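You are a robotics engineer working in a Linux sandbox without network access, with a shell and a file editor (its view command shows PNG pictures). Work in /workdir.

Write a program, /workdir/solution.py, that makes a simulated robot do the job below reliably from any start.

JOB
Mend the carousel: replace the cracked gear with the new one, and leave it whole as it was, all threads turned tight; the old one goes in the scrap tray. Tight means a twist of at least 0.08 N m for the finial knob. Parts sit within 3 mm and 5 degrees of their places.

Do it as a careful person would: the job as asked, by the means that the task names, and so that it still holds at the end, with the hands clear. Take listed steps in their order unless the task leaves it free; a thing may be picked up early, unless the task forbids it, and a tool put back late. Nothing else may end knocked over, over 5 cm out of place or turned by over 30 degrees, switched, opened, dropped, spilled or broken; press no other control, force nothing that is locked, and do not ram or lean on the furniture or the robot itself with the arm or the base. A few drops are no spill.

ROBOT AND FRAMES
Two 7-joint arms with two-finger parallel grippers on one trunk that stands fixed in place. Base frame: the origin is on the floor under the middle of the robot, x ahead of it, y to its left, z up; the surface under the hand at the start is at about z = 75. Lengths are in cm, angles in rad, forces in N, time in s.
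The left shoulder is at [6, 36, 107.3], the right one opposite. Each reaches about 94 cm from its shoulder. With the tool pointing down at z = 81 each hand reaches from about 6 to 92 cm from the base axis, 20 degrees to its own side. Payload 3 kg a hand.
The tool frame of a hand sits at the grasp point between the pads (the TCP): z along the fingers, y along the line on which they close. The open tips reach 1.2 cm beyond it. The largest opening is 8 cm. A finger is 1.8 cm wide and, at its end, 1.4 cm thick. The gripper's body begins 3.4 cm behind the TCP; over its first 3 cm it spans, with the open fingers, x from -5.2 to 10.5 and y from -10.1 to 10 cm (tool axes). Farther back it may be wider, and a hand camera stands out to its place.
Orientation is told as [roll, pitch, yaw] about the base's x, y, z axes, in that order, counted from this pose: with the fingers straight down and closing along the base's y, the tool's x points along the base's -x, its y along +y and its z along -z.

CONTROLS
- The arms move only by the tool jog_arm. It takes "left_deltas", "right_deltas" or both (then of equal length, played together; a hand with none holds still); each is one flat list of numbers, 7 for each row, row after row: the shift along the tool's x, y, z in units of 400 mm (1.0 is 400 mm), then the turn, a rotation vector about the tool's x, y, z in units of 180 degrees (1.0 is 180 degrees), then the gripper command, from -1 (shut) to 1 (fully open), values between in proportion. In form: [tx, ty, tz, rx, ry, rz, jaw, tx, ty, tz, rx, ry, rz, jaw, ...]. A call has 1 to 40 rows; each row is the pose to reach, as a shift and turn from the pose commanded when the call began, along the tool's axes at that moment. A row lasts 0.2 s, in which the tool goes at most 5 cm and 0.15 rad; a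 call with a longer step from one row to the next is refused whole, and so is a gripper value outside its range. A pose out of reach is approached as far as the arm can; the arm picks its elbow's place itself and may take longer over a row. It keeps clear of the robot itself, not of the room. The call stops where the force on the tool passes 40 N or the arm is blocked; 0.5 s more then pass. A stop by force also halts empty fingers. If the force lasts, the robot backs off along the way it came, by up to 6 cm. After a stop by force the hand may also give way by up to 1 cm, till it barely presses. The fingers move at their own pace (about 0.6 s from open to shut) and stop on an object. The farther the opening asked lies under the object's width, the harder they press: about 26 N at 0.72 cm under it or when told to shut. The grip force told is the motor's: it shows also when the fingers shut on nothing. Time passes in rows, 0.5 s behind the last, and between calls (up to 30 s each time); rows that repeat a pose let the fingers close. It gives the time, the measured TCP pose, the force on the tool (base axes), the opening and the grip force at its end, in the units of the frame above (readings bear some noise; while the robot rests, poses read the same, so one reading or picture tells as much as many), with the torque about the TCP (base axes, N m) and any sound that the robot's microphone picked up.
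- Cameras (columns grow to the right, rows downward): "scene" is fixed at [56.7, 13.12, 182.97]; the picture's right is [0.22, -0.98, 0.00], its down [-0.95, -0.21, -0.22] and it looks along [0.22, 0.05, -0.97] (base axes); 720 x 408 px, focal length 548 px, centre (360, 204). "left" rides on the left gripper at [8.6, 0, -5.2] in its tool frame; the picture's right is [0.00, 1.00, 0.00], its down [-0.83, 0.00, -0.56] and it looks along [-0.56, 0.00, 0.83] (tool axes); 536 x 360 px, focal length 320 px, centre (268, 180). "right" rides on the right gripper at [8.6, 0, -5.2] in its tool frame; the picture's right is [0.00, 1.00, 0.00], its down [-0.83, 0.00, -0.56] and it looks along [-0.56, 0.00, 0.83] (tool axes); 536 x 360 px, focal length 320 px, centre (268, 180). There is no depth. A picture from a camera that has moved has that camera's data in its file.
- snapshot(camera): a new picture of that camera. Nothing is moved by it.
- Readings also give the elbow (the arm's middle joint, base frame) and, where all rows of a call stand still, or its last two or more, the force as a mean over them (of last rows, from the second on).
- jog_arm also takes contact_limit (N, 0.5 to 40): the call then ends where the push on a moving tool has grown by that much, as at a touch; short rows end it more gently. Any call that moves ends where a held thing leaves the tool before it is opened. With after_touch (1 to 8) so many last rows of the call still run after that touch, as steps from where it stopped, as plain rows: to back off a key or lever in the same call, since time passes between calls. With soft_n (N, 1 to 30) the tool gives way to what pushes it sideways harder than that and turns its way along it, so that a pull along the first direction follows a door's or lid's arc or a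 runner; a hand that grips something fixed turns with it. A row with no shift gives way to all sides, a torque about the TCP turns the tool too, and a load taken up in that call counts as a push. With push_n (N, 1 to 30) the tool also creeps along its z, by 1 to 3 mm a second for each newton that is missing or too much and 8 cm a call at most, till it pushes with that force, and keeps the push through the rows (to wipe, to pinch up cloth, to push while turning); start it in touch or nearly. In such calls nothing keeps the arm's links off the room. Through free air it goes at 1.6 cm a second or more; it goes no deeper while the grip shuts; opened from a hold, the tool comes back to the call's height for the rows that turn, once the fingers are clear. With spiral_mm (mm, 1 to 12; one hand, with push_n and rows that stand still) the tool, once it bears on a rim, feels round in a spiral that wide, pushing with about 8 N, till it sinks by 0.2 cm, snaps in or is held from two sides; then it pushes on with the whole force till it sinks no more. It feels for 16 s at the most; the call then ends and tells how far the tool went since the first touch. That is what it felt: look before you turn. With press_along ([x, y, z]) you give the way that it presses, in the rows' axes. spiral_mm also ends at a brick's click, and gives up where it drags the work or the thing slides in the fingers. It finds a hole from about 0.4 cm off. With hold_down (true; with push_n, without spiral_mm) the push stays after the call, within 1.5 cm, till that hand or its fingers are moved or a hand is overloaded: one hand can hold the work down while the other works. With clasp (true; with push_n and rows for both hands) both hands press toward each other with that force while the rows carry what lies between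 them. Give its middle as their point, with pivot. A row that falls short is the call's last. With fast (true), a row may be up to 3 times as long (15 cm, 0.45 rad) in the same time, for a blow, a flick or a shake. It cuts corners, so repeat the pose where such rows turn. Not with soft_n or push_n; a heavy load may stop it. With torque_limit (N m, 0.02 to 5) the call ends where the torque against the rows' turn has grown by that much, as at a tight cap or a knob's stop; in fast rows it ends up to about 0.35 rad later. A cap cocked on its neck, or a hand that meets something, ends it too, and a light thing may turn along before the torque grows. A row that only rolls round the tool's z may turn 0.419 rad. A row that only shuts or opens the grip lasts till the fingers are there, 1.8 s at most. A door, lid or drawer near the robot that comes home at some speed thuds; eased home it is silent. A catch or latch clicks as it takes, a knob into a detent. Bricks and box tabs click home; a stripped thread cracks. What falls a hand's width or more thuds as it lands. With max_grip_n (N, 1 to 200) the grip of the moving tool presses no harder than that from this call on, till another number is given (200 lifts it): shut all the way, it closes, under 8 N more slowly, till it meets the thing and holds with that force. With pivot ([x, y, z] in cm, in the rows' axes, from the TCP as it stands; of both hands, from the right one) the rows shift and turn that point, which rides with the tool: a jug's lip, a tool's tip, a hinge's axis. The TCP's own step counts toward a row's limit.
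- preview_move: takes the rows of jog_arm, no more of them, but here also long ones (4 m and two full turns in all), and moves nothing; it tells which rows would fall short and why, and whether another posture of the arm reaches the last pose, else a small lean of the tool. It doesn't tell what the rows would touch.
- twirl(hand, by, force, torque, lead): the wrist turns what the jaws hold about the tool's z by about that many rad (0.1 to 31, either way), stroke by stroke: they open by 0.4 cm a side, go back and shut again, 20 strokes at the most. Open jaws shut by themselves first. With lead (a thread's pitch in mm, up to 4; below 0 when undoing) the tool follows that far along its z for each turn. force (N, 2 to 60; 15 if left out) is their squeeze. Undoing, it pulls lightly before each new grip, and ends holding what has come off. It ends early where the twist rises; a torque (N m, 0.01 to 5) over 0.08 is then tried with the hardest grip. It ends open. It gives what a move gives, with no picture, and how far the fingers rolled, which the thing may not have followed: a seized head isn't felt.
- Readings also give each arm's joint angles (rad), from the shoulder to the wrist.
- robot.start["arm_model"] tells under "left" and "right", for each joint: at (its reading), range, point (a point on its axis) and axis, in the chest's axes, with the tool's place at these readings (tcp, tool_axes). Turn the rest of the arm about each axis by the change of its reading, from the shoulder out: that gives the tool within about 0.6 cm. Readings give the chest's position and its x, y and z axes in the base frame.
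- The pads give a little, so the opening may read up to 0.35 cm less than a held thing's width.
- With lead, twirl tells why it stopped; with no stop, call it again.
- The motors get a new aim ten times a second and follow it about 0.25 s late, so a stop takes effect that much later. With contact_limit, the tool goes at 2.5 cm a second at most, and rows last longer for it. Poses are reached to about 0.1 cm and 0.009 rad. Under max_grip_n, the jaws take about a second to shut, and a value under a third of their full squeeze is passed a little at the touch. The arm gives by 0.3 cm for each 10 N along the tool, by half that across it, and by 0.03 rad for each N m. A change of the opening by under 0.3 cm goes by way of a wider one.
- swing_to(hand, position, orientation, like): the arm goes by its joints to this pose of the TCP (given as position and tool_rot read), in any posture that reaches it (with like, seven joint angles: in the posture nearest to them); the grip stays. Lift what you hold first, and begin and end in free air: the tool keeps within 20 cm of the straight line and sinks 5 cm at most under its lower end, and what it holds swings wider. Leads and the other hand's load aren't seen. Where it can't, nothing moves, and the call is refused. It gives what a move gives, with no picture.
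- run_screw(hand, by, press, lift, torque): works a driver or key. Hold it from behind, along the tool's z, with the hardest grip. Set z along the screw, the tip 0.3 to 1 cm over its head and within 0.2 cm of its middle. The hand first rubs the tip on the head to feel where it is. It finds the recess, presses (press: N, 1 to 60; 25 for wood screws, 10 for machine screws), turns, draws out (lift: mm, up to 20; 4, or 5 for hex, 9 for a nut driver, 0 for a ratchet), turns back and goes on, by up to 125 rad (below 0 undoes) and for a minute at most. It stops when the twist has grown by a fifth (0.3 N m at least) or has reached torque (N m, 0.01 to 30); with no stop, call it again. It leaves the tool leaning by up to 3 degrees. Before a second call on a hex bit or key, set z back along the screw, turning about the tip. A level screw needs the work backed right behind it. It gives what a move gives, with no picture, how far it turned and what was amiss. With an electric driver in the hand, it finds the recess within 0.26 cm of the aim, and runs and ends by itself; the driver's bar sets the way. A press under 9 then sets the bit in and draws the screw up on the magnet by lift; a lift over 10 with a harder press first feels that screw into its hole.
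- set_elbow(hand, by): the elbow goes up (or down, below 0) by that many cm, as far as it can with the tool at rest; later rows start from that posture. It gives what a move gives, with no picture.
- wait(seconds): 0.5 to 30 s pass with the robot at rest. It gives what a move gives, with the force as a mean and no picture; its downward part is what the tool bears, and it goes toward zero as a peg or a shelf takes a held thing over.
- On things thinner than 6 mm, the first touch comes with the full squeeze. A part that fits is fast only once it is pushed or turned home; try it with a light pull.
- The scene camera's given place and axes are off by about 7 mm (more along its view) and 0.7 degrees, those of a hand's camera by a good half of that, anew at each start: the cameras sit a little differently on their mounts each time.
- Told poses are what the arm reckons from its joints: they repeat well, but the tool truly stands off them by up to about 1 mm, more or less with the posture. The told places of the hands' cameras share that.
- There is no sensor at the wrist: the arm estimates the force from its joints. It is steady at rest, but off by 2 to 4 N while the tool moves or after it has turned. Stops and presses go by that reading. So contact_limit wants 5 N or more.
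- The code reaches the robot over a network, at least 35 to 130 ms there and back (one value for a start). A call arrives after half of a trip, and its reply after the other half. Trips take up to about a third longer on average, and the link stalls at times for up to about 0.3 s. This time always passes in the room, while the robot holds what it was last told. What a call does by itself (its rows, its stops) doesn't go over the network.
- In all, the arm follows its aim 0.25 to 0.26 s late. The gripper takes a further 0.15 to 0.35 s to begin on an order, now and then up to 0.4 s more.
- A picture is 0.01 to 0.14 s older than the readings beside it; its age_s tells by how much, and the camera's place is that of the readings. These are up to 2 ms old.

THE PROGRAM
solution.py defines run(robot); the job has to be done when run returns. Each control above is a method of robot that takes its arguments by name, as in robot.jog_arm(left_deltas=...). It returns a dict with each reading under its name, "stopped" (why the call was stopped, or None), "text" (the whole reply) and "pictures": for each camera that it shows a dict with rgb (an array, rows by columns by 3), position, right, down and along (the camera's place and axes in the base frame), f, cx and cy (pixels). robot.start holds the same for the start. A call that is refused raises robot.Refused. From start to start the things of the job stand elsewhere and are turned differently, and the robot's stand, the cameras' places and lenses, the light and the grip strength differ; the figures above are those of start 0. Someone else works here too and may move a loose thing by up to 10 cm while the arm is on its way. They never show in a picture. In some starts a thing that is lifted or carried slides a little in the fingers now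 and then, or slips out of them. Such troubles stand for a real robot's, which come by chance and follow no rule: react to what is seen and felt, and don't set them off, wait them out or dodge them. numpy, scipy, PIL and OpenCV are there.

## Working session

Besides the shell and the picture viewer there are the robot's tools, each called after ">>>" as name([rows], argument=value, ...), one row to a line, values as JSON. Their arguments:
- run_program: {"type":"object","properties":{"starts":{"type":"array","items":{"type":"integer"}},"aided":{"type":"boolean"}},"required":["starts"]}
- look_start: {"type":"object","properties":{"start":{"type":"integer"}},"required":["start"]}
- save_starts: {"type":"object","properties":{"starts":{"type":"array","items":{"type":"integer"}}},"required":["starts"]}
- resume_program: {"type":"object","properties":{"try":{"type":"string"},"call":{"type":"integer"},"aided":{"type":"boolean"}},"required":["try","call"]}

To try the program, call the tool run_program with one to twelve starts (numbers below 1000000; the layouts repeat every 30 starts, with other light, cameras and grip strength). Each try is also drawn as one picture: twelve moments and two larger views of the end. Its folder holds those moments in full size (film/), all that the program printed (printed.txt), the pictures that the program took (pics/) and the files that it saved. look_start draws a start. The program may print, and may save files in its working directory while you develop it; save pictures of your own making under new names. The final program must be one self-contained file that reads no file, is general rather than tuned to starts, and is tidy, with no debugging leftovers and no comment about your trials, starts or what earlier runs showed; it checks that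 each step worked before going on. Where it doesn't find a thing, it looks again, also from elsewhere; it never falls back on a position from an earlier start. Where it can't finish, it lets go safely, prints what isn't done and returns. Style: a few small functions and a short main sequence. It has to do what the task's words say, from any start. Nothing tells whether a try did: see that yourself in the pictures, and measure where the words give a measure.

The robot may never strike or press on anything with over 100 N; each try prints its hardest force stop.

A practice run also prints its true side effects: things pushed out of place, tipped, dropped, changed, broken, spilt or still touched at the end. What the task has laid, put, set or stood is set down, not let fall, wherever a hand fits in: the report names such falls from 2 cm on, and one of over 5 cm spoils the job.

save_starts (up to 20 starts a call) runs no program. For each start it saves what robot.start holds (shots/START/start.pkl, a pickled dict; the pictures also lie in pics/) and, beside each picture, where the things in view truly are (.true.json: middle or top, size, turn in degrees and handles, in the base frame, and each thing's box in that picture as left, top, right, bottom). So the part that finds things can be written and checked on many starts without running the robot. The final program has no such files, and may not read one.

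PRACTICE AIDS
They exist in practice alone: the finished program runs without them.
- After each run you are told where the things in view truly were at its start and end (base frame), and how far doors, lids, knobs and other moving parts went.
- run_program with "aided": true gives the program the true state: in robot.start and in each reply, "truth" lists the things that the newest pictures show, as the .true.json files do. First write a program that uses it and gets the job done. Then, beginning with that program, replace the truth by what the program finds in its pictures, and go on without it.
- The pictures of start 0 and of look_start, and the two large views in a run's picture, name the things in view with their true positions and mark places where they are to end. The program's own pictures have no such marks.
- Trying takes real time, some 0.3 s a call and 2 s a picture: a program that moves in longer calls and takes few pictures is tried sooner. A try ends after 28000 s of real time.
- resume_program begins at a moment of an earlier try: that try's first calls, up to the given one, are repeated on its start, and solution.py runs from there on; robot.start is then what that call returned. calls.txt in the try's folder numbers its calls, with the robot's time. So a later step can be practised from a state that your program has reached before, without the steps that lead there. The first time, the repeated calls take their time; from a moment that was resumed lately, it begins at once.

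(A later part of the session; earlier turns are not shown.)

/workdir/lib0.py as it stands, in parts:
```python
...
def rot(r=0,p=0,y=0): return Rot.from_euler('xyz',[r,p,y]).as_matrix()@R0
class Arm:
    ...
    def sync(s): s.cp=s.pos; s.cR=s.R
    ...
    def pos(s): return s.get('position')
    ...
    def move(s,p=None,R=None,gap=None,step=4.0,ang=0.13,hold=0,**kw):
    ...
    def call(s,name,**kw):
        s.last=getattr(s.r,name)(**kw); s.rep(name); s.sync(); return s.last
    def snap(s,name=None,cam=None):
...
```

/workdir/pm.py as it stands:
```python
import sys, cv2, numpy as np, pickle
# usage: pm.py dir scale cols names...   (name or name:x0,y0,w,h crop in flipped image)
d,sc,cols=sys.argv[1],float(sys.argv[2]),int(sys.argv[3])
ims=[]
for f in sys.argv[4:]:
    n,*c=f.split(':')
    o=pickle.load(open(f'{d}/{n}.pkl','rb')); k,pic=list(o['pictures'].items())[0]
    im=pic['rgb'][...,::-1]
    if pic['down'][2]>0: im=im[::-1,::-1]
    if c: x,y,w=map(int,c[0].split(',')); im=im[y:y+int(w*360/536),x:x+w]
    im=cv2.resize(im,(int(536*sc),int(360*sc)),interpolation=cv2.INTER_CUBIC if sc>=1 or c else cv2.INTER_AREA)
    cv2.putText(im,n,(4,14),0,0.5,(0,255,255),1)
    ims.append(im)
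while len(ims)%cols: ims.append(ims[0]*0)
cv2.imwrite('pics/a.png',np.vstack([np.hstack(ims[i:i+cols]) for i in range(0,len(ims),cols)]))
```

View /workdir/pics/a.png

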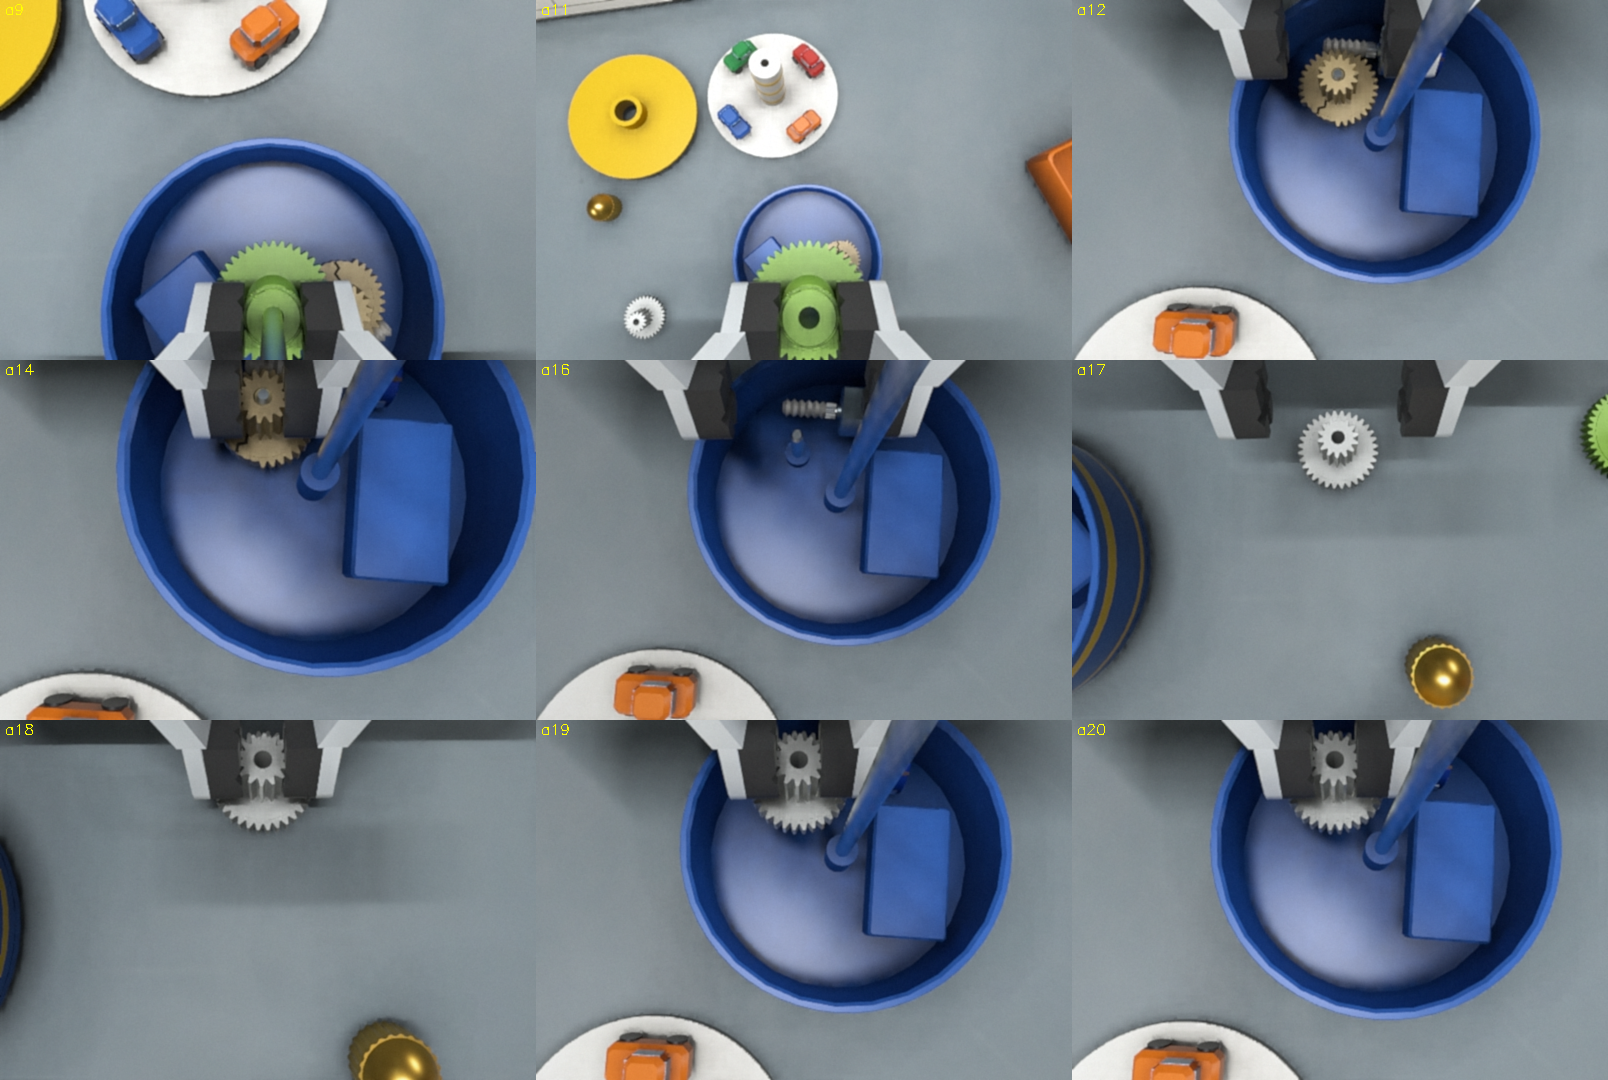

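```bash
cd /workdir; cat lib0.py > solution.py; cat >> solution.py <<'E'
SHOW=['carousel base','new gear','green']
def run(robot):
    L=Arm(robot,'left'); L.jaw=-1
    C=np.array([75.66,21.4,0]); Z=np.array([0,0,1.]); X=np.array([1.,0,0])
    def spiral():
        o=L.move(hold=3,push_n=4,spiral_mm=3,press_along=[float(v) for v in L.cR.T@-Z]); print([x for x in o['text'].split('\n') if not x.startswith(('left_','right_','chest'))])
    spiral(); L.snap('a0')
    L.move(L.cp-0.5*Z,step=0.1,contact_limit=5); L.snap('a1')
    L.move(gap=2.2,hold=3); L.move(L.cp+3*Z); L.snap('a2'); L.move(L.cp+13*Z,step=2)
    RB=rot(0,np.radians(42),-np.pi)
    L.move([69.94,48.01,94],RB,gap=3.2); L.move([69.94,48.01,80]); L.snap('a3'); L.move([69.94,48.01,77.65],step=1); L.move(gap=0,hold=3);L.move([69.94,48.01,94])
    L.move(C+94*Z-0.3*X); L.move(C+92.4*Z-0.3*X); L.snap('a4')
    o=L.move(C+91*Z-0.3*X,step=0.1,contact_limit=5); L.snap('a5')
    if o['stopped']: spiral(); L.snap('a6')
    L.move([*L.cp[:2],81],step=0.5,contact_limit=5); L.snap('a7')
    L.move([*L.cp[:2],79.4],step=0.1,contact_limit=5); L.snap('a8')
    print(' '*2500)
E
cat > last.sh <<'E'
D=$(ls -d runs/* | tail -1); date; tail -1 $D/calls.txt; cat $D/printed.txt | sed 's/rot \[[^]]*\]//; s/T \[[^]]*\]//; s/(left hand): the force on the tool//' | tr -s ' ' | cut -c1-${W:-400}
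E
```

```text
(no output)
```

>>> resume_program(try="008_start0", call=159, aided=true)

```text
start 0: the program ran to its end; ended at 444 s after 23 calls; force stops 0; side effects: ca drive is still touched; picture: runs/009_start0/film.png
truly, at the start (base frame, cm): carousel base middle [75.5, 21.3, 82.2], turned -57.0 degrees; base lid middle [75.5, 21.3, 78.6], turned -57.0 degrees; car platform middle [75.5, 21.3, 82.8], turned -57.0 degrees; striped canopy middle [75.5, 21.3, 86.5], turned -57.0 degrees; new gear middle [70.8, 35.1, 75.9], turned -169.0 degrees; finial knob middle [75.5, 21.3, 89.8], turned -57.0 degrees; scrap tray top [81.7, -6.0, 75.4], turned -65.0 degrees; scrap tray middle [81.7, -6.0, 76.5], turned -65.0 degrees
truly, at the end (base frame, cm): carousel base middle [75.7, 21.4, 82.2], turned -51.0 degrees; green drive gear middle [75.6, 21.4, 78.4], turned -50.0 degrees; base lid middle [88.3, 36.9, 76.0], turned -51.0 degrees; car platform middle [90.3, 24.3, 78.1], turned -50.0 degrees; striped canopy middle [84.5, 54.3, 77.1], turned -52.0 degrees; new gear middle [75.4, 18.7, 76.9], turned -124.0 degrees; finial knob middle [80.0, 39.0, 76.1], turned 66.0 degrees; cracked gear middle [75.2, 8.0, 75.9], turned -51.0 degrees; scrap tray top [81.7, -6.0, 75.4], turned -65.0 degrees; scrap tray middle [81.7, -6.0, 76.5], turned -65.0 degrees; leaflet middle [108.9, 39.0, 88.3], turned -83.0 degrees
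```

```bash
cd /workdir; . last.sh; python3 pm.py $D 1.0 3 a0 a2 a3 a4 a5 a8
```

```text
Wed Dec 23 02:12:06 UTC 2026
182 443.7 s snapshot
move [75.22 18.65 79.75] t 414.0 p [75.24 18.55 78.03] F [ 1.7 -1.5 0.3] gap 1.23 g 25.9 stopped in row 4 (left hand): it sank and bears again, or is ['the left tool went since the first touch: [0.02, -0.1, -1.7]']
['time: 414.0', "left joints allow a turn about the tool's z of: [2.443, -4.363]", 'the left tool went since the first touch: [0.02, -0.1, -1.7]', 'stopped in row 4 (left hand): it sank and bears again, or is held from two sides; the commanded pose is now the measured one']
 carouse [75.7, 21.4, 82.2] y-51 t0 | green d [70.3, 48.0, 76.3] y-50 t0 | new gea [75.3, 18.7, 76.9] y-124 t0
move [75.24 18.55 77.53] t 415.5 p [75.26 18.54 78.03] F [ 0.2 0.4 -0.3] gap 1.23 g 26.2 stopped in row 4 changed 
 carouse [75.7, 21.4, 82.2] y-51 t0 | green d [70.3, 48.0, 76.3] y-50 t0 | new gea [75.4, 18.7, 76.9] y-124 t0
move [75.26 18.54 78.03] t 417.4 p [75.24 18.55 78.05] F [-0.4 0.8 0.4] gap 2.24 g 0.0 
move [75.26 18.54 81.03] t 418.2 p [75.23 18.58 80.95] F [-0.9 0. -1.8] gap 2.24 g 0.0 
 carouse [75.7, 21.4, 82.2] y-51 t0 | green d [70.3, 48.0, 76.3] y-50 t0 | new gea [75.4, 18.7, 76.9] y-124 t0
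move [75.26 18.54 94.03] t 420.3 p [75.17 18.62 94.03] F [ 0.3 -0.1 0.3] gap 2.24 g 0.0 
move [69.94 48.01 94. ] t 422.5 p [69.86 47.99 93.93] F [-0.8 1. -0.1] gap 3.25 g 0.0 
move [69.94 48.01 80. ] t 424.1 p [69.93 48.04 80. ] F [-0.9 1.3 1.5] gap 3.25 g 0.0 
 carouse [75.7, 21.4, 82.2] y-51 t0 | green d [70.3, 48.0, 76.3] y-50 t0 | new gea [75.4, 18.7, 76.9] y-124 t0
move [69.94 48.01 77.65] t 425.4 p [69.93 48.04 77.57] F [-0.8 0.4 0.3] gap 3.25 g 0.0 
move [69.94 48.01 77.65] t 427.0 p [69.94 48.07 77.68] F [-0.8 0.5 0.6] gap 1.68 g 26.8 
move [69.94 48.01 94. ] t 428.6 p [69.94 47.97 93.99] F [-1. 0.5 -0.4] gap 1.68 g 25.9 
move [75.36 21.4 94. ] t 430.7 p [75.39 21.37 94.03] F [-0.8 0.8 0.6] gap 1.68 g 26.5 
move [75.36 21.4 92.4 ] t 431.4 p [75.33 21.42 92.44] F [-1.7 1.1 0.1] gap 1.68 g 26.3 
 carouse [75.7, 21.4, 82.2] y-51 t0 | green d [75.7, 21.4, 91.0] y-50 t0 | new gea [75.4, 18.7, 76.9] y-124 t0
move [75.36 21.4 91. ] t 435.1 p [75.33 21.37 91.03] F [ 0.6 0.2 -0.7] gap 1.68 g 26.2 
 carouse [75.7, 21.4, 82.2] y-51 t0 | green d [75.7, 21.4, 89.6] y-50 t0 | new gea [75.4, 18.7, 76.9] y-124 t0
move [75.36 21.4 81. ] t 439.8 p [75.31 21.41 80.97] F [-1.2 -0.6 -0.1] gap 1.68 g 26.0 
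 carouse [75.7, 21.4, 82.2] y-51 t0 | green d [75.6, 21.4, 79.6] y-50 t0 | new gea [75.4, 18.7, 76.9] y-124 t0
move [75.36 21.4 79.4 ] t 443.6 p [75.33 21.42 79.85] F [ 0.3 -0.5 0.6] gap 1.68 g 25.8 stopped in row 16 changed 
 carouse [75.7, 21.4, 82.2] y-51 t0 | green d [75.6, 21.4, 78.4] y-50 t0 | new gea [75.4, 18.7, 76.9] y-124 t0
 
```

View /workdir/pics/a.png

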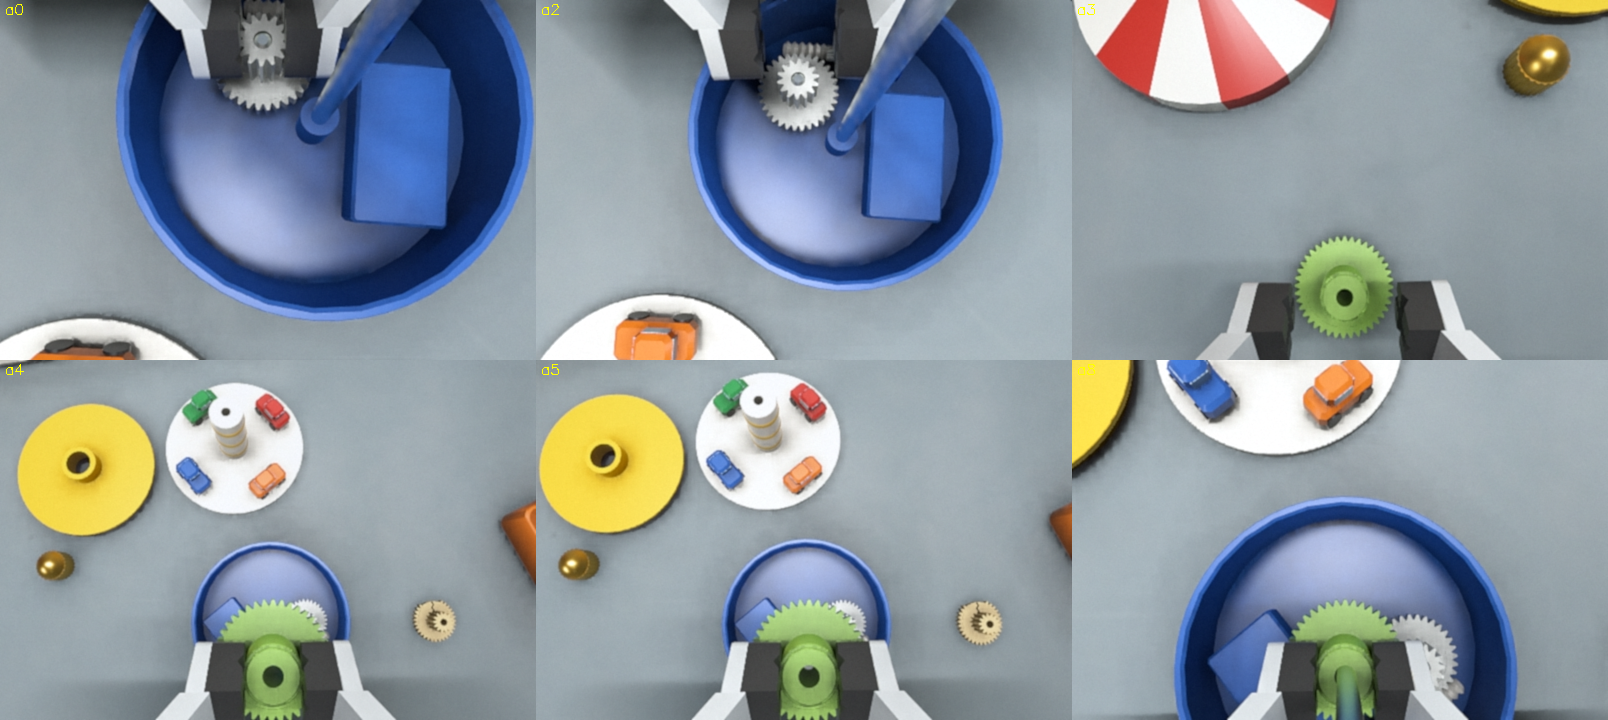

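```bash
cd /workdir; cat lib0.py > solution.py; cat >> solution.py <<'E'
SHOW=['carousel base','lid']
def run(robot):
    L=Arm(robot,'left'); L.jaw=-1
    C=np.array([75.66,21.4,0]); Z=np.array([0,0,1.]); X=np.array([1.,0,0]); Y=np.array([0,1.,0])
    rep=L.rep
    def quiet(q): L.rep=(lambda t='':None) if q else rep
    def spiral():
        o=L.move(hold=3,push_n=4,spiral_mm=3,press_along=[float(v) for v in L.cR.T@-Z])
    quiet(1)
    L.move(gap=3.2,hold=3); L.move(L.cp+14*Z,step=2)
    RB=rot(0,np.radians(42),-np.pi)
    for name,P,g,seat,off in [('lid',[88.3,36.9],2.45,77.6,0.1*Y),('platform',[90.3,24.3],4.0,79.7,0.15*X),('canopy',[84.5,54.3],4.3,84.4,0.15*Y)]:
        SHOW[1]=name; quiet(1)
        P=np.array([*P,0])-0.2*X
        L.move(P+98*Z,RB,gap=4.2); L.move(P+(75+g+4)*Z); L.snap(name+'0'); quiet(0); L.move(P+(75+g)*Z,contact_limit=5); L.move(gap=0,hold=3); quiet(1); L.move(P+98*Z); L.snap(name+'1')
        T=C-0.2*X+off
        L.move(T+98*Z); L.move(T+(89.9+g)*Z); L.snap(name+'2'); quiet(0)
        o=L.move(T+(seat+g-0.4)*Z,step=0.3,contact_limit=5); L.snap(name+'3')
        if L.pos[2]>seat+g+0.15: spiral(); L.snap(name+'4')
        o=L.move([*L.cp[:2],seat+g-0.4],step=0.3,contact_limit=5); quiet(1)
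        L.move(gap=4.2,hold=3); L.move(T+98*Z,step=2); L.snap(name+'5')
    SHOW[1]='finial'
    P=np.array([80,39,0.])
    L.move(P+98*Z,rot(0,0,-1.5)); L.move(P+80*Z,rot(0,0,0)); L.snap('f0'); L.move(P+76.35*Z,step=1); L.move(gap=0,hold=3); L.move(P+95*Z); L.snap('f1')
    L.move(C+95*Z,rot(0,0,1.8)); quiet(0); L.move(C+91.2*Z); L.snap('f2'); L.move(C+90.3*Z,step=0.05,contact_limit=5); L.snap('f3')
    print(' '*2500)
E
```

```text
(no output)
```

>>> resume_program(try="009_start0", call=181, aided=true)

```text
start 0: the program ran to its end; ended at 567 s after 66 calls; force stops 0; side effects: ca finial is still touched; picture: runs/010_start0/film.png
truly, at the start (base frame, cm): carousel base middle [75.5, 21.3, 82.2], turned -57.0 degrees; base lid middle [75.5, 21.3, 78.6], turned -57.0 degrees; car platform middle [75.5, 21.3, 82.8], turned -57.0 degrees; striped canopy middle [75.5, 21.3, 86.5], turned -57.0 degrees; new gear middle [70.8, 35.1, 75.9], turned -169.0 degrees; finial knob middle [75.5, 21.3, 89.8], turned -57.0 degrees; scrap tray top [81.7, -6.0, 75.4], turned -65.0 degrees; scrap tray middle [81.7, -6.0, 76.5], turned -65.0 degrees
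truly, at the end (base frame, cm): carousel base middle [75.7, 21.8, 82.2], turned -43.0 degrees; base lid middle [75.7, 21.8, 78.6], turned -43.0 degrees; car platform middle [75.7, 21.8, 82.8], turned -50.0 degrees; striped canopy middle [75.7, 21.9, 86.5], turned -51.0 degrees; finial knob middle [75.7, 21.4, 90.4], turned 169.0 degrees; cracked gear middle [75.2, 8.0, 75.9], turned -51.0 degrees; scrap tray top [81.7, -6.0, 75.4], turned -65.0 degrees; scrap tray middle [81.7, -6.0, 76.5], turned -65.0 degrees; leaflet middle [108.9, 39.0, 88.3], turned -83.0 degrees
```

```bash
cd /workdir; . last.sh; python3 pm.py $D 0.8 4 lid0 lid2 platform0 platform2 canopy0 canopy2 f0 f3
```

```text
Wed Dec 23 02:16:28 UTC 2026
247 566.9 s snapshot
 carouse [75.7, 21.4, 82.2] y-51 t0 | base li [88.3, 36.9, 76.0] y-51 t0
move [88.1 36.9 77.45] t 453.2 p [88.14 36.87 77.52] F [-1.2 0.4 0.7] gap 4.2 g 0.0 
move [88.1 36.9 77.45] t 455.0 p [88.14 36.88 77.5 ] F [-1.2 0.4 0.5] gap 2.72 g 26.2 
 carouse [75.7, 21.4, 82.2] y-51 t0 | base li [88.2, 36.8, 96.5] y-51 t0
 carouse [75.7, 21.4, 82.2] y-51 t0 | base li [75.7, 21.4, 90.8] y-51 t0
move [75.46 21.5 79.65] t 468.6 p [75.49 21.45 80.1 ] F [0.4 0.9 1.4] gap 2.72 g 25.9 stopped in row 40 changed 
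 carouse [75.7, 21.4, 82.2] y-51 t0 | base li [75.7, 21.4, 78.6] y-51 t0
move [75.49 21.45 79.65] t 469.9 p [75.49 21.44 80.1 ] F [ 0. -0.1 0.5] gap 2.72 g 25.6 stopped in row 2 changed 
 carouse [75.7, 21.4, 82.2] y-51 t0 | base li [75.7, 21.4, 78.6] y-51 t0
 carouse [75.7, 21.4, 82.2] y-51 t0 | car pla [90.3, 24.3, 78.1] y-50 t0
move [90.1 24.3 79. ] t 479.3 p [90.1 24.3 78.97] F [1. 0. 1.] gap 4.23 g 0.0 
move [90.1 24.3 79. ] t 481.3 p [90.1 24.29 78.97] F [ 1.8 -0.2 0.6] gap 2.35 g 25.7 
 carouse [75.7, 21.4, 82.2] y-51 t0 | car pla [90.3, 24.2, 97.0] y-50 t0
 carouse [75.7, 21.4, 82.2] y-51 t0 | car pla [75.8, 21.3, 93.0] y-50 t0
move [75.61 21.4 83.3 ] t 491.0 p [75.6 21.36 87.38] F [-3.1 -1.5 -2.6] gap 2.35 g 25.7 stopped in row 24 changed 
 carouse [75.7, 21.3, 82.2] y-50 t0 | car pla [75.8, 21.4, 86.5] y-50 t0
move [75.6 21.36 87.38] t 512.9 p [75.51 21.79 83.69] F [-0.3 1.3 0.6] gap 2.35 g 26.3 ['the left tool went since the first touch: [-0.06, 0.4, 0.0]']
 carouse [75.7, 21.8, 82.2] y-43 t0 | car pla [75.7, 21.8, 82.8] y-50 t0
move [75.51 21.79 83.3 ] t 514.0 p [75.51 21.8 83.69] F [-0.1 0. 0.7] gap 2.35 g 26.0 stopped in row 2 changed 
 carouse [75.7, 21.8, 82.2] y-43 t0 | car pla [75.7, 21.8, 82.8] y-50 t0
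 carouse [75.7, 21.8, 82.2] y-43 t0 | striped [84.5, 54.3, 77.1] y-52 t0
move [84.3 54.3 79.3] t 524.7 p [84.37 54.2 79.29] F [-0.5 1.5 0.1] gap 4.14 g 0.2 
move [84.3 54.3 79.3] t 526.5 p [84.36 54.21 79.33] F [-0.3 1.6 -0.1] gap 2.3 g 25.8 
 carouse [75.7, 21.8, 82.2] y-43 t0 | striped [84.4, 54.1, 95.8] y-51 t0
 carouse [75.7, 21.8, 82.2] y-43 t0 | striped [75.6, 21.5, 92.0] y-51 t0
move [75.46 21.55 88.3 ] t 534.2 p [75.47 21.51 92.24] F [-0.9 0.9 0.3] gap 2.3 g 25.7 stopped in row 9 changed 
 carouse [75.7, 21.8, 82.2] y-43 t0 | striped [75.6, 21.5, 90.0] y-51 t0
move [75.47 21.51 92.24] t 542.1 p [75.61 21.85 88.76] F [-0.9 -0.4 0.5] gap 2.3 g 25.8 stopped in row 4 (left hand): it sank and bears again, or is ['the left tool went since the first touch: [0.13, 0.36, -3.48]']
 carouse [75.7, 21.8, 82.2] y-43 t0 | striped [75.7, 21.9, 86.5] y-51 t0
move [75.61 21.85 88.3 ] t 543.4 p [75.62 21.83 88.76] F [0.5 0.1 0.5] gap 2.3 g 26.0 stopped in row 2 changed 
 carouse [75.7, 21.8, 82.2] y-43 t0 | striped [75.7, 21.9, 86.5] y-51 t0
 carouse [75.7, 21.8, 82.2] y-43 t0 | finial [80.0, 39.0, 76.1] y66 t0
 carouse [75.7, 21.8, 82.2] y-43 t0 | finial [80.0, 39.0, 94.7] y66 t0
move [75.66 21.4 91.2 ] t 562.7 p [75.7 21.44 91.09] F [2.6 7.8 0.3] gap 2.35 g 26.2 
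 carouse [75.7, 21.8, 82.2] y-43 t0 | finial [75.7, 21.4, 90.8] y169 t0
move [75.66 21.4 90.3 ] t 566.8 p [75.68 21.4 90.64] F [-0.3 -0.3 0.5] gap 2.35 g 26.2 stopped in row 17 changed 
 carouse [75.7, 21.8, 82.2] y-43 t0 | finial [75.7, 21.4, 90.4] y169 t0
 
```

View /workdir/pics/a.png

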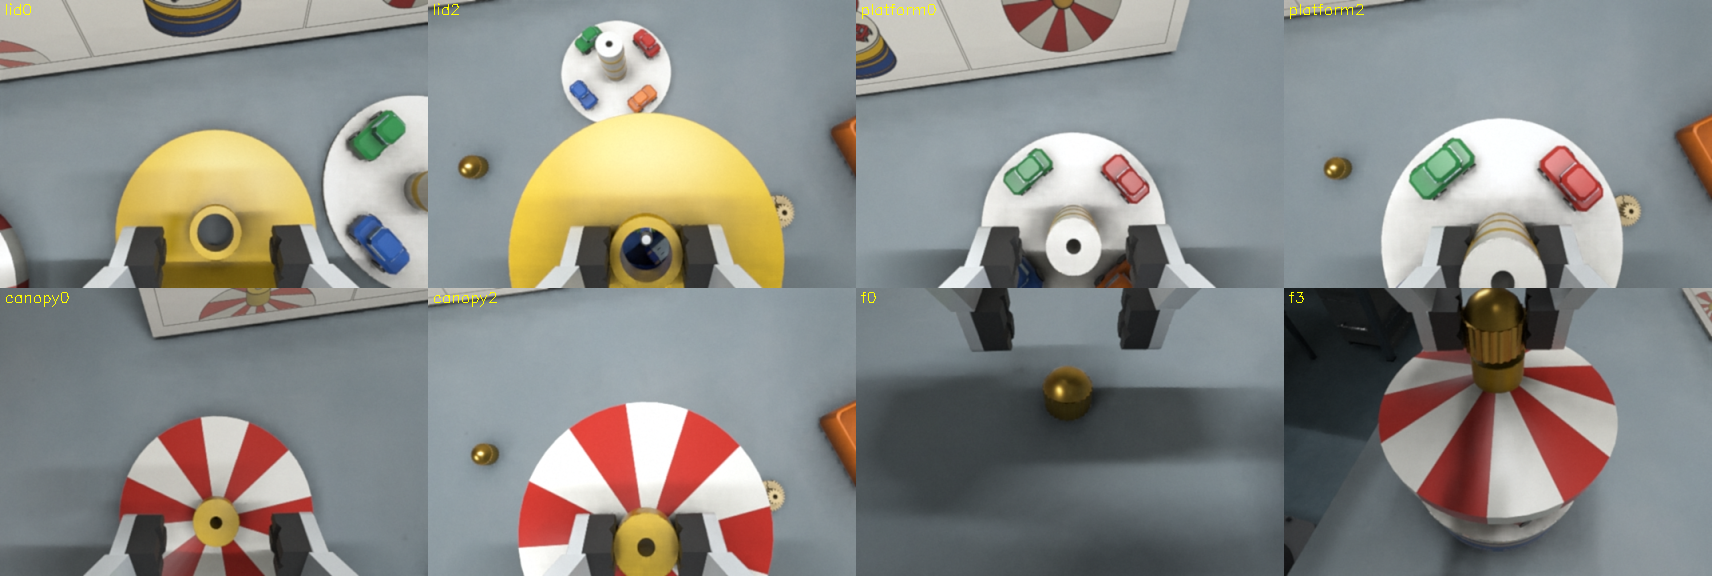

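```bash
cd /workdir; cat >> lib0.py <<'E'
    def roll(s,ang,dz=0,step=0.4,hold=0,**kw):
        n=int(np.ceil(abs(ang)/step)); rows=[]
        for i in list(range(1,n+1))+[n]*hold: rows+=[0,0,dz*i/n/40,0,0,ang*i/n/np.pi,s.jaw]
        s.last=s.r.jog_arm(**{s.side+'_deltas':[float(x) for x in rows]},**kw)
        s.cp=s.cp+s.cR[:,2]*dz; s.cR=s.cR@Rot.from_rotvec([0,0,ang]).as_matrix()
        s.rep(f'roll {ang}')
        if s.last['stopped'] or 'push_n' in kw or 'soft_n' in kw or 'out of reach' in s.last['text']: s.sync()
        return s.last
E
cat lib0.py > solution.py; cat >> solution.py <<'E'
SHOW=['carousel base','finial','canopy']
def run(robot):
    L=Arm(robot,'left'); L.jaw=-1
    C=np.array([75.70,21.83,0]); Z=np.array([0,0,1.])
    rep=L.rep
    def quiet(q): L.rep=(lambda t='':None) if q else rep
    L.move(C+91.2*Z,rot(0,0,1.8)); L.move(C+90.0*Z,step=0.05,contact_limit=5); L.snap()
    for i in range(8):
        o=L.roll(5.4,hold=2,push_n=4,torque_limit=0.3); L.snap()
        if o['stopped']: break
        quiet(1); L.move(gap=3.4,hold=1); L.roll(-5.4); L.move(C+L.pos[2]*Z,rot(0,0,1.8)); L.move(gap=0,hold=1); quiet(0)
    print(' '*2500)
E
```

```text
(no output)
```

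>>> resume_program(try="010_start0", call=246, aided=true)

```text
start 0: the program ran to its end; ended at 670 s after 51 calls; force stops 0; side effects: none; picture: runs/011_start0/film.png
truly, at the start (base frame, cm): carousel base middle [75.5, 21.3, 82.2], turned -57.0 degrees; base lid middle [75.5, 21.3, 78.6], turned -57.0 degrees; car platform middle [75.5, 21.3, 82.8], turned -57.0 degrees; striped canopy middle [75.5, 21.3, 86.5], turned -57.0 degrees; new gear middle [70.8, 35.1, 75.9], turned -169.0 degrees; finial knob middle [75.5, 21.3, 89.8], turned -57.0 degrees; scrap tray top [81.7, -6.0, 75.4], turned -65.0 degrees; scrap tray middle [81.7, -6.0, 76.5], turned -65.0 degrees
truly, at the end (base frame, cm): carousel base middle [76.9, 34.7, 81.0], turned -137.0 degrees; base lid middle [79.1, 32.1, 80.8], turned -141.0 degrees; car platform middle [76.4, 35.3, 81.0], turned 40.0 degrees; striped canopy middle [73.9, 38.2, 81.1], turned -141.0 degrees; finial knob middle [71.9, 40.6, 81.2], turned -139.0 degrees; cracked gear middle [75.2, 8.0, 75.9], turned -51.0 degrees; scrap tray top [81.7, -6.0, 75.4], turned -65.0 degrees; scrap tray middle [81.7, -6.0, 76.5], turned -65.0 degrees; leaflet middle [108.9, 39.0, 88.3], turned -83.0 degrees
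```

```bash
cd /workdir; D=$(ls -d runs/* | tail -1); cat $D/printed.txt | tr -s ' '; tail -1 $D/calls.txt
```

```text
move [75.7 21.83 91.2 ] t 567.5 p [75.7 21.81 91.17] rot [-0.002 0.002 1.801] F [-0.7 0.2 -0.5] T [ 0.13 -0.14 -0.06] gap 2.35 g 25.7 
move [75.7 21.83 90. ] t 571.6 p [75.65 21.83 90.62] rot [0. 0.002 1.801] F [ 0.6 -0.4 1. ] T [0.09 0.17 0. ] gap 2.35 g 26.6 stopped in row 17 (left hand): the force on the tool changed 
 carouse [75.6, 21.8, 82.2] y-43 t0 | striped [75.7, 21.9, 86.5] y-51 t0 | finial [75.6, 21.8, 90.3] y169 t0
roll 5.4 t 576.5 p [75.65 21.85 90.55] rot [-0.002 0.001 2.674] F [-1.7 -4.3 4.3] T [ 0.54 0.86 -0.66] gap 2.35 g 26.0 
 carouse [75.7, 21.8, 82.2] y-43 t0 | striped [75.7, 21.9, 86.5] y-51 t0 | finial [75.7, 21.8, 90.3] y-140 t0
roll 5.4 t 588.8 p [75.88 21.87 89.9 ] rot [0. 0.002 2.696] F [ 3.6 -5.6 3.5] T [ 0.53 0.86 -0.73] gap 2.35 g 25.9 
 carouse [75.8, 21.9, 82.2] y-45 t0 | striped [75.8, 21.9, 86.5] y-54 t0 | finial [75.8, 21.9, 90.2] y-90 t0
roll 5.4 t 601.0 p [75.6 21.52 88.84] rot [ 0. -0.004 2.67 ] F [ 4. -7.5 4. ] T [ 0.53 1.05 -0.63] gap 2.35 g 25.9 
 carouse [75.6, 21.5, 82.2] y-51 t1 | striped [75.5, 21.5, 86.6] y-4 t1 | finial [75.5, 21.6, 90.1] y-39 t1
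roll 5.4 t 613.5 p [75.72 22.46 88.54] rot [-0.005 -0.002 2.7 ] F [ 0. -0.2 5. ] T [ 0.67 0.94 -0.58] gap 2.35 g 26.2 
 carouse [76.1, 22.4, 82.2] y-67 t1 | striped [76.1, 22.3, 86.6] y48 t1 | finial [76.1, 22.3, 90.1] y157 t1
roll 5.4 t 625.5 p [75.53 21.02 88.68] rot [0.016 0. 2.679] F [ -1. -13. 5.2] T [ 0.29 1.19 -0.64] gap 2.38 g 25.6 
 carouse [74.9, 21.0, 82.4] y-106 t3 | striped [75.0, 21.2, 86.8] y-45 t2 | finial [74.9, 21.4, 90.2] y-61 t3
roll 5.4 t 638.2 p [75.71 22.42 87.49] rot [-0.016 0.002 2.674] F [-2.8 -1.7 3.8] T [ 0.52 1. -0.61] gap 0.0 g 20.8 
 carouse [80.0, 21.5, 82.2] y-61 t0 | striped [80.0, 21.5, 86.6] y-52 t3 | finial [80.0, 21.5, 90.0] y-13 t0
roll 5.4 t 650.9 p [75.8 21.72 86.29] rot [ 0.007 -0.003 2.689] F [ 1.1 -5. -1.9] T [ 0.44 0.96 -0.62] gap 0.0 g 20.5 
 carouse [85.2, 21.3, 82.2] y-76 t0 | striped [85.2, 21.3, 86.5] y-153 t0 | finial [85.2, 21.3, 90.0] y-93 t0
roll 5.4 t 662.7 p [75.87 21.8 83.73] rot [-0.002 0.035 2.684] F [ 0.1 -3.9 5.6] T [ 0.23 0.26 -0.43] gap 0.0 g 20.4 
 carouse [85.7, 18.6, 84.0] y-83 t31 | striped [85.7, 16.3, 87.8] y-91 t28 | finial [85.7, 14.6, 90.7] y-136 t31
 
297 670.3 s jog_arm
```

```bash
cd /workdir; cat lib0.py > solution.py; cat >> solution.py <<'E'
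SHOW=['carousel base','finial','canopy']
def run(robot):
    L=Arm(robot,'left'); L.jaw=-1
    C=np.array([75.72,21.84,0]); Z=np.array([0,0,1.])
    rep=L.rep
    def quiet(q): L.rep=(lambda t='':None) if q else rep
    L.move(C+91.2*Z,rot(0,0,1.8)); L.move(C+90.0*Z,step=0.05,contact_limit=5); L.snap()
    z=L.pos[2]-0.06
    L.move(C+z*Z,rot(0,0,1.8))
    for i in range(8):
        o=L.roll(5.4,dz=0.086,torque_limit=0.1); L.snap(f's{i}'); z-=0.086
        if o['stopped']: print(o['stopped']); break
        quiet(1); L.move(gap=3.4,hold=1); quiet(0); L.roll(-5.4); quiet(1); L.move(C+z*Z,rot(0,0,1.8)); L.move(gap=0,hold=1); quiet(0)
    print(' '*2500)
E
```

```text
(no output)
```

>>> resume_program(try="010_start0", call=246, aided=true)

```text
start 0: the program ran to its end; ended at 584 s after 12 calls; force stops 0; side effects: ca finial is still touched; picture: runs/012_start0/film.png
truly, at the start (base frame, cm): carousel base middle [75.5, 21.3, 82.2], turned -57.0 degrees; base lid middle [75.5, 21.3, 78.6], turned -57.0 degrees; car platform middle [75.5, 21.3, 82.8], turned -57.0 degrees; striped canopy middle [75.5, 21.3, 86.5], turned -57.0 degrees; new gear middle [70.8, 35.1, 75.9], turned -169.0 degrees; finial knob middle [75.5, 21.3, 89.8], turned -57.0 degrees; scrap tray top [81.7, -6.0, 75.4], turned -65.0 degrees; scrap tray middle [81.7, -6.0, 76.5], turned -65.0 degrees
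truly, at the end (base frame, cm): carousel base middle [75.7, 21.9, 82.2], turned -44.0 degrees; base lid middle [75.7, 21.9, 78.6], turned -44.0 degrees; car platform middle [75.7, 21.9, 82.8], turned -51.0 degrees; striped canopy middle [75.8, 21.9, 86.5], turned -53.0 degrees; finial knob middle [75.7, 21.9, 90.3], turned -148.0 degrees; cracked gear middle [75.2, 8.0, 75.9], turned -51.0 degrees; scrap tray top [81.7, -6.0, 75.4], turned -65.0 degrees; scrap tray middle [81.7, -6.0, 76.5], turned -65.0 degrees; leaflet middle [108.9, 39.0, 88.3], turned -83.0 degrees
```

```bash
cd /workdir; D=$(ls -d runs/* | tail -1); cat $D/printed.txt | tr -s ' '; tail -1 $D/calls.txt
```

```text
move [75.72 21.84 91.2 ] t 567.5 p [75.7 21.81 91.17] rot [-0.002 0.002 1.801] F [-0.7 0.2 -0.5] T [ 0.13 -0.14 -0.06] gap 2.35 g 25.7 
move [75.72 21.84 90. ] t 571.6 p [75.66 21.83 90.62] rot [0. 0.002 1.801] F [ 0.7 -0.5 1.2] T [0.08 0.25 0.03] gap 2.35 g 26.6 stopped in row 17 (left hand): the force on the tool changed 
 carouse [75.7, 21.8, 82.2] y-43 t0 | striped [75.7, 21.9, 86.5] y-51 t0 | finial [75.7, 21.8, 90.3] y169 t0
move [75.72 21.84 90.56] t 572.5 p [75.7 21.83 90.63] rot [0.002 0. 1.801] F [-2.4 -0.7 1.7] T [ 0.02 0.19 -0.02] gap 2.35 g 25.9 
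roll 5.4 t 575.9 p [75.74 21.91 90.53] rot [-0.004 0.002 2.677] F [ 0.6 -3.2 -1.2] T [ 0.38 0.85 -0.55] gap 2.35 g 26.2 
 carouse [75.7, 21.9, 82.2] y-44 t0 | striped [75.8, 21.9, 86.5] y-53 t0 | finial [75.7, 21.9, 90.3] y-140 t0
roll -5.4 t 580.7 p [75.8 21.92 90.48] rot [ 0.004 -0.002 1.808] F [ 1.1 -0.6 -1.6] T [0.05 0. 0.03] gap 3.44 g 0.1 
roll 5.4 t 583.8 p [75.77 21.88 90.49] rot [0.002 0. 1.652] F [-0.3 -1.8 0.2] T [ 0.1 -0.13 0.15] gap 2.35 g 25.8 stopped in row 2 (left hand): the torque grew by the amount 
 carouse [75.7, 21.9, 82.2] y-44 t0 | striped [75.8, 21.9, 86.5] y-53 t0 | finial [75.7, 21.9, 90.3] y-148 t0
stopped in row 2 (left hand): the torque grew by the amount asked; the commanded pose is now the measured one
 
258 583.9 s snapshot
```

```bash
cd /workdir; cat lib0.py > solution.py; cat >> solution.py <<'E'
SHOW=['carousel base','finial','canopy']
def run(robot):
    L=Arm(robot,'left'); L.jaw=-1
    C=np.array([75.72,21.84,0]); Z=np.array([0,0,1.])
    rep=L.rep
    def quiet(q): L.rep=(lambda t='':None) if q else rep
    L.move(C+91.2*Z,rot(0,0,1.8)); L.move(C+90.0*Z,step=0.05,contact_limit=5); L.snap()
    z=L.pos[2]-0.06
    L.move(C+z*Z,rot(0,0,1.8))
    for i in range(8):
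        o=L.roll(5.4,dz=0.086); L.snap(f's{i}'); z-=0.086
        if o['stopped']: print(o['stopped']); break
        quiet(1); L.move(gap=3.4,hold=1); L.roll(-5.4); L.move(C+z*Z,rot(0,0,1.8)); L.move(gap=0,hold=1); quiet(0)
    print(' '*2500)
E
```

```text
(no output)
```

>>> resume_program(try="010_start0", call=246, aided=true)

```text
start 0: the program ran to its end; ended at 656 s after 52 calls; force stops 0; side effects: ca canopy is still touched; ca finial is still touched; picture: runs/013_start0/film.png
truly, at the start (base frame, cm): carousel base middle [75.5, 21.3, 82.2], turned -57.0 degrees; base lid middle [75.5, 21.3, 78.6], turned -57.0 degrees; car platform middle [75.5, 21.3, 82.8], turned -57.0 degrees; striped canopy middle [75.5, 21.3, 86.5], turned -57.0 degrees; new gear middle [70.8, 35.1, 75.9], turned -169.0 degrees; finial knob middle [75.5, 21.3, 89.8], turned -57.0 degrees; scrap tray top [81.7, -6.0, 75.4], turned -65.0 degrees; scrap tray middle [81.7, -6.0, 76.5], turned -65.0 degrees
truly, at the end (base frame, cm): carousel base middle [76.0, 21.7, 82.2], turned 48.0 degrees; base lid middle [76.0, 21.6, 78.7], turned 48.0 degrees; car platform middle [76.0, 21.6, 82.9], turned 38.0 degrees; striped canopy middle [75.9, 21.6, 86.6], turned 37.0 degrees; finial knob middle [75.8, 21.7, 89.8], turned 8.0 degrees; cracked gear middle [75.2, 8.0, 75.9], turned -51.0 degrees; scrap tray top [81.7, -6.0, 75.4], turned -65.0 degrees; scrap tray middle [81.7, -6.0, 76.5], turned -65.0 degrees; leaflet middle [108.9, 39.0, 88.3], turned -83.0 degrees
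```

```bash
cd /workdir; D=$(ls -d runs/* | tail -1); cat $D/printed.txt | tr -s ' '; tail -22 $D/calls.txt | tr '\n' ';'
```

```text
move [75.72 21.84 91.2 ] t 567.5 p [75.7 21.81 91.17] rot [-0.002 0.002 1.801] F [-0.7 0.2 -0.5] T [ 0.13 -0.14 -0.06] gap 2.35 g 25.7 
move [75.72 21.84 90. ] t 571.6 p [75.66 21.83 90.62] rot [0. 0.002 1.801] F [ 0.7 -0.5 1.2] T [0.08 0.25 0.03] gap 2.35 g 26.6 stopped in row 17 (left hand): the force on the tool changed 
 carouse [75.7, 21.8, 82.2] y-43 t0 | striped [75.7, 21.9, 86.5] y-51 t0 | finial [75.7, 21.8, 90.3] y169 t0
move [75.72 21.84 90.56] t 572.5 p [75.7 21.83 90.63] rot [0.002 0. 1.801] F [-2.4 -0.8 1.8] T [ 0.03 0.2 -0.02] gap 2.35 g 25.9 
roll 5.4 t 575.9 p [75.78 21.88 90.53] rot [-0.002 0. 2.679] F [-0.5 -4.3 0.6] T [ 0.46 0.96 -0.52] gap 2.35 g 26.2 
 carouse [75.8, 21.9, 82.2] y-45 t0 | striped [75.8, 21.9, 86.5] y-53 t0 | finial [75.8, 21.9, 90.3] y-140 t0
roll 5.4 t 586.3 p [75.81 21.88 90.37] rot [-0.002 -0.005 2.677] F [ 2.4 -5.8 -1.4] T [ 0.65 0.98 -0.56] gap 2.35 g 26.3 
 carouse [75.7, 21.9, 82.2] y-45 t0 | striped [75.8, 21.9, 86.5] y-53 t0 | finial [75.7, 21.9, 90.2] y-89 t0
roll 5.4 t 596.5 p [75.81 21.86 90.28] rot [-0.004 -0.002 2.679] F [ 2.6 -5.8 -1.7] T [ 0.46 0.97 -0.7 ] gap 2.32 g 25.9 
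 carouse [75.8, 21.9, 82.2] y-45 t0 | striped [75.8, 21.9, 86.5] y-53 t0 | finial [75.7, 21.9, 90.1] y-38 t0
roll 5.4 t 606.9 p [75.77 21.91 90.16] rot [ 0. -0.004 2.677] F [ 1.7 -5.8 -0.3] T [ 0.47 1. -0.58] gap 2.3 g 26.4 
 carouse [75.8, 21.9, 82.2] y-45 t0 | striped [75.8, 21.9, 86.5] y-53 t0 | finial [75.8, 21.9, 90.0] y13 t0
roll 5.4 t 617.2 p [75.81 21.86 90.1 ] rot [-0.002 0. 2.682] F [ 1. -5.6 -1.6] T [ 0.46 1.1 -0.69] gap 2.3 g 26.0 
 carouse [75.8, 21.9, 82.2] y-45 t0 | striped [75.8, 21.9, 86.5] y-54 t0 | finial [75.8, 21.9, 89.9] y63 t0
roll 5.4 t 628.0 p [75.8 21.86 90.06] rot [-0.003 -0.002 2.677] F [ 2.2 -5.7 -2.2] T [ 0.59 0.96 -0.65] gap 2.32 g 26.2 
 carouse [75.8, 21.8, 82.2] y-46 t0 | striped [75.8, 21.8, 86.5] y-54 t0 | finial [75.8, 21.8, 89.8] y113 t0
roll 5.4 t 638.4 p [75.71 21.86 89.93] rot [-0.005 0. 2.682] F [-0.4 -4.9 -1.7] T [ 0.46 0.92 -0.62] gap 2.35 g 26.3 
 carouse [75.9, 21.8, 82.2] y-118 t0 | striped [75.9, 21.8, 86.5] y-125 t0 | finial [75.9, 21.8, 89.8] y-158 t0
roll 5.4 t 648.9 p [75.77 21.89 89.86] rot [-0.002 0. 2.681] F [ 1.2 -5.2 -1.7] T [ 0.57 0.96 -0.54] gap 2.35 g 26.0 
 carouse [76.1, 21.7, 82.2] y48 t0 | striped [76.2, 21.7, 86.5] y37 t0 | finial [76.1, 21.7, 89.8] y8 t0
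 
277 618.6 s jog_arm;278 622.2 s jog_arm;279 623.0 s jog_arm;280 624.6 s jog_arm;281 628.0 s jog_arm;282 628.1 s snapshot;283 629.5 s jog_arm;284 633.0 s jog_arm;285 633.8 s jog_arm;286 635.0 s jog_arm;287 638.4 s jog_arm;288 638.5 s snapshot;289 639.9 s jog_arm;290 643.4 s jog_arm;291 644.1 s jog_arm;292 645.5 s jog_arm;293 648.9 s jog_arm;294 649.0 s snapshot;295 650.4 s jog_arm;296 653.8 s jog_arm;297 654.6 s jog_arm;298 656.0 s jog_arm;
```

```bash
cd /workdir; cat lib0.py > solution.py; cat >> solution.py <<'E'
SHOW=['carousel base','finial','canopy']
def run(robot):
    L=Arm(robot,'left'); L.jaw=-.15
    C=np.array([75.8,21.84,0]); Z=np.array([0,0,1.])
    L.move(C+90.1*Z,rot(0,0,1.0)); L.snap()
    for tq in (0.02,0.05,0.1,0.15,0.2,0.3):
        o=L.call('twirl',hand='left',by=8,force=15,lead=1.0,torque=tq); print(tq,[x for x in o['text'].split('\n') if not x.startswith(('left','right_','chest'))], {k:v for k,v in o.items() if not k.startswith(('left','right','chest','text','truth'))}); L.snap()
    print(' '*2500)
E
```

```text
(no output)
```

>>> resume_program(try="013_start0", call=285, aided=true)

```text
start 0: the program ran to its end; ended at 763 s after 14 calls; force stops 0; side effects: ca finial is still touched; picture: runs/014_start0/film.png
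truly, at the start (base frame, cm): carousel base middle [75.5, 21.3, 82.2], turned -57.0 degrees; base lid middle [75.5, 21.3, 78.6], turned -57.0 degrees; car platform middle [75.5, 21.3, 82.8], turned -57.0 degrees; striped canopy middle [75.5, 21.3, 86.5], turned -57.0 degrees; new gear middle [70.8, 35.1, 75.9], turned -169.0 degrees; finial knob middle [75.5, 21.3, 89.8], turned -57.0 degrees; scrap tray top [81.7, -6.0, 75.4], turned -65.0 degrees; scrap tray middle [81.7, -6.0, 76.5], turned -65.0 degrees
truly, at the end (base frame, cm): carousel base middle [77.2, 22.0, 82.5], turned -180.0 degrees; base lid middle [77.0, 21.8, 78.9], turned 180.0 degrees; car platform middle [77.3, 22.0, 83.1], turned 175.0 degrees; striped canopy middle [77.6, 22.3, 86.9], turned 169.0 degrees; finial knob middle [77.7, 22.5, 90.1], turned 140.0 degrees; cracked gear middle [75.2, 8.0, 75.9], turned -51.0 degrees; scrap tray top [81.7, -6.0, 75.4], turned -65.0 degrees; scrap tray middle [81.7, -6.0, 76.5], turned -65.0 degrees; leaflet middle [108.9, 39.0, 88.3], turned -83.0 degrees
```

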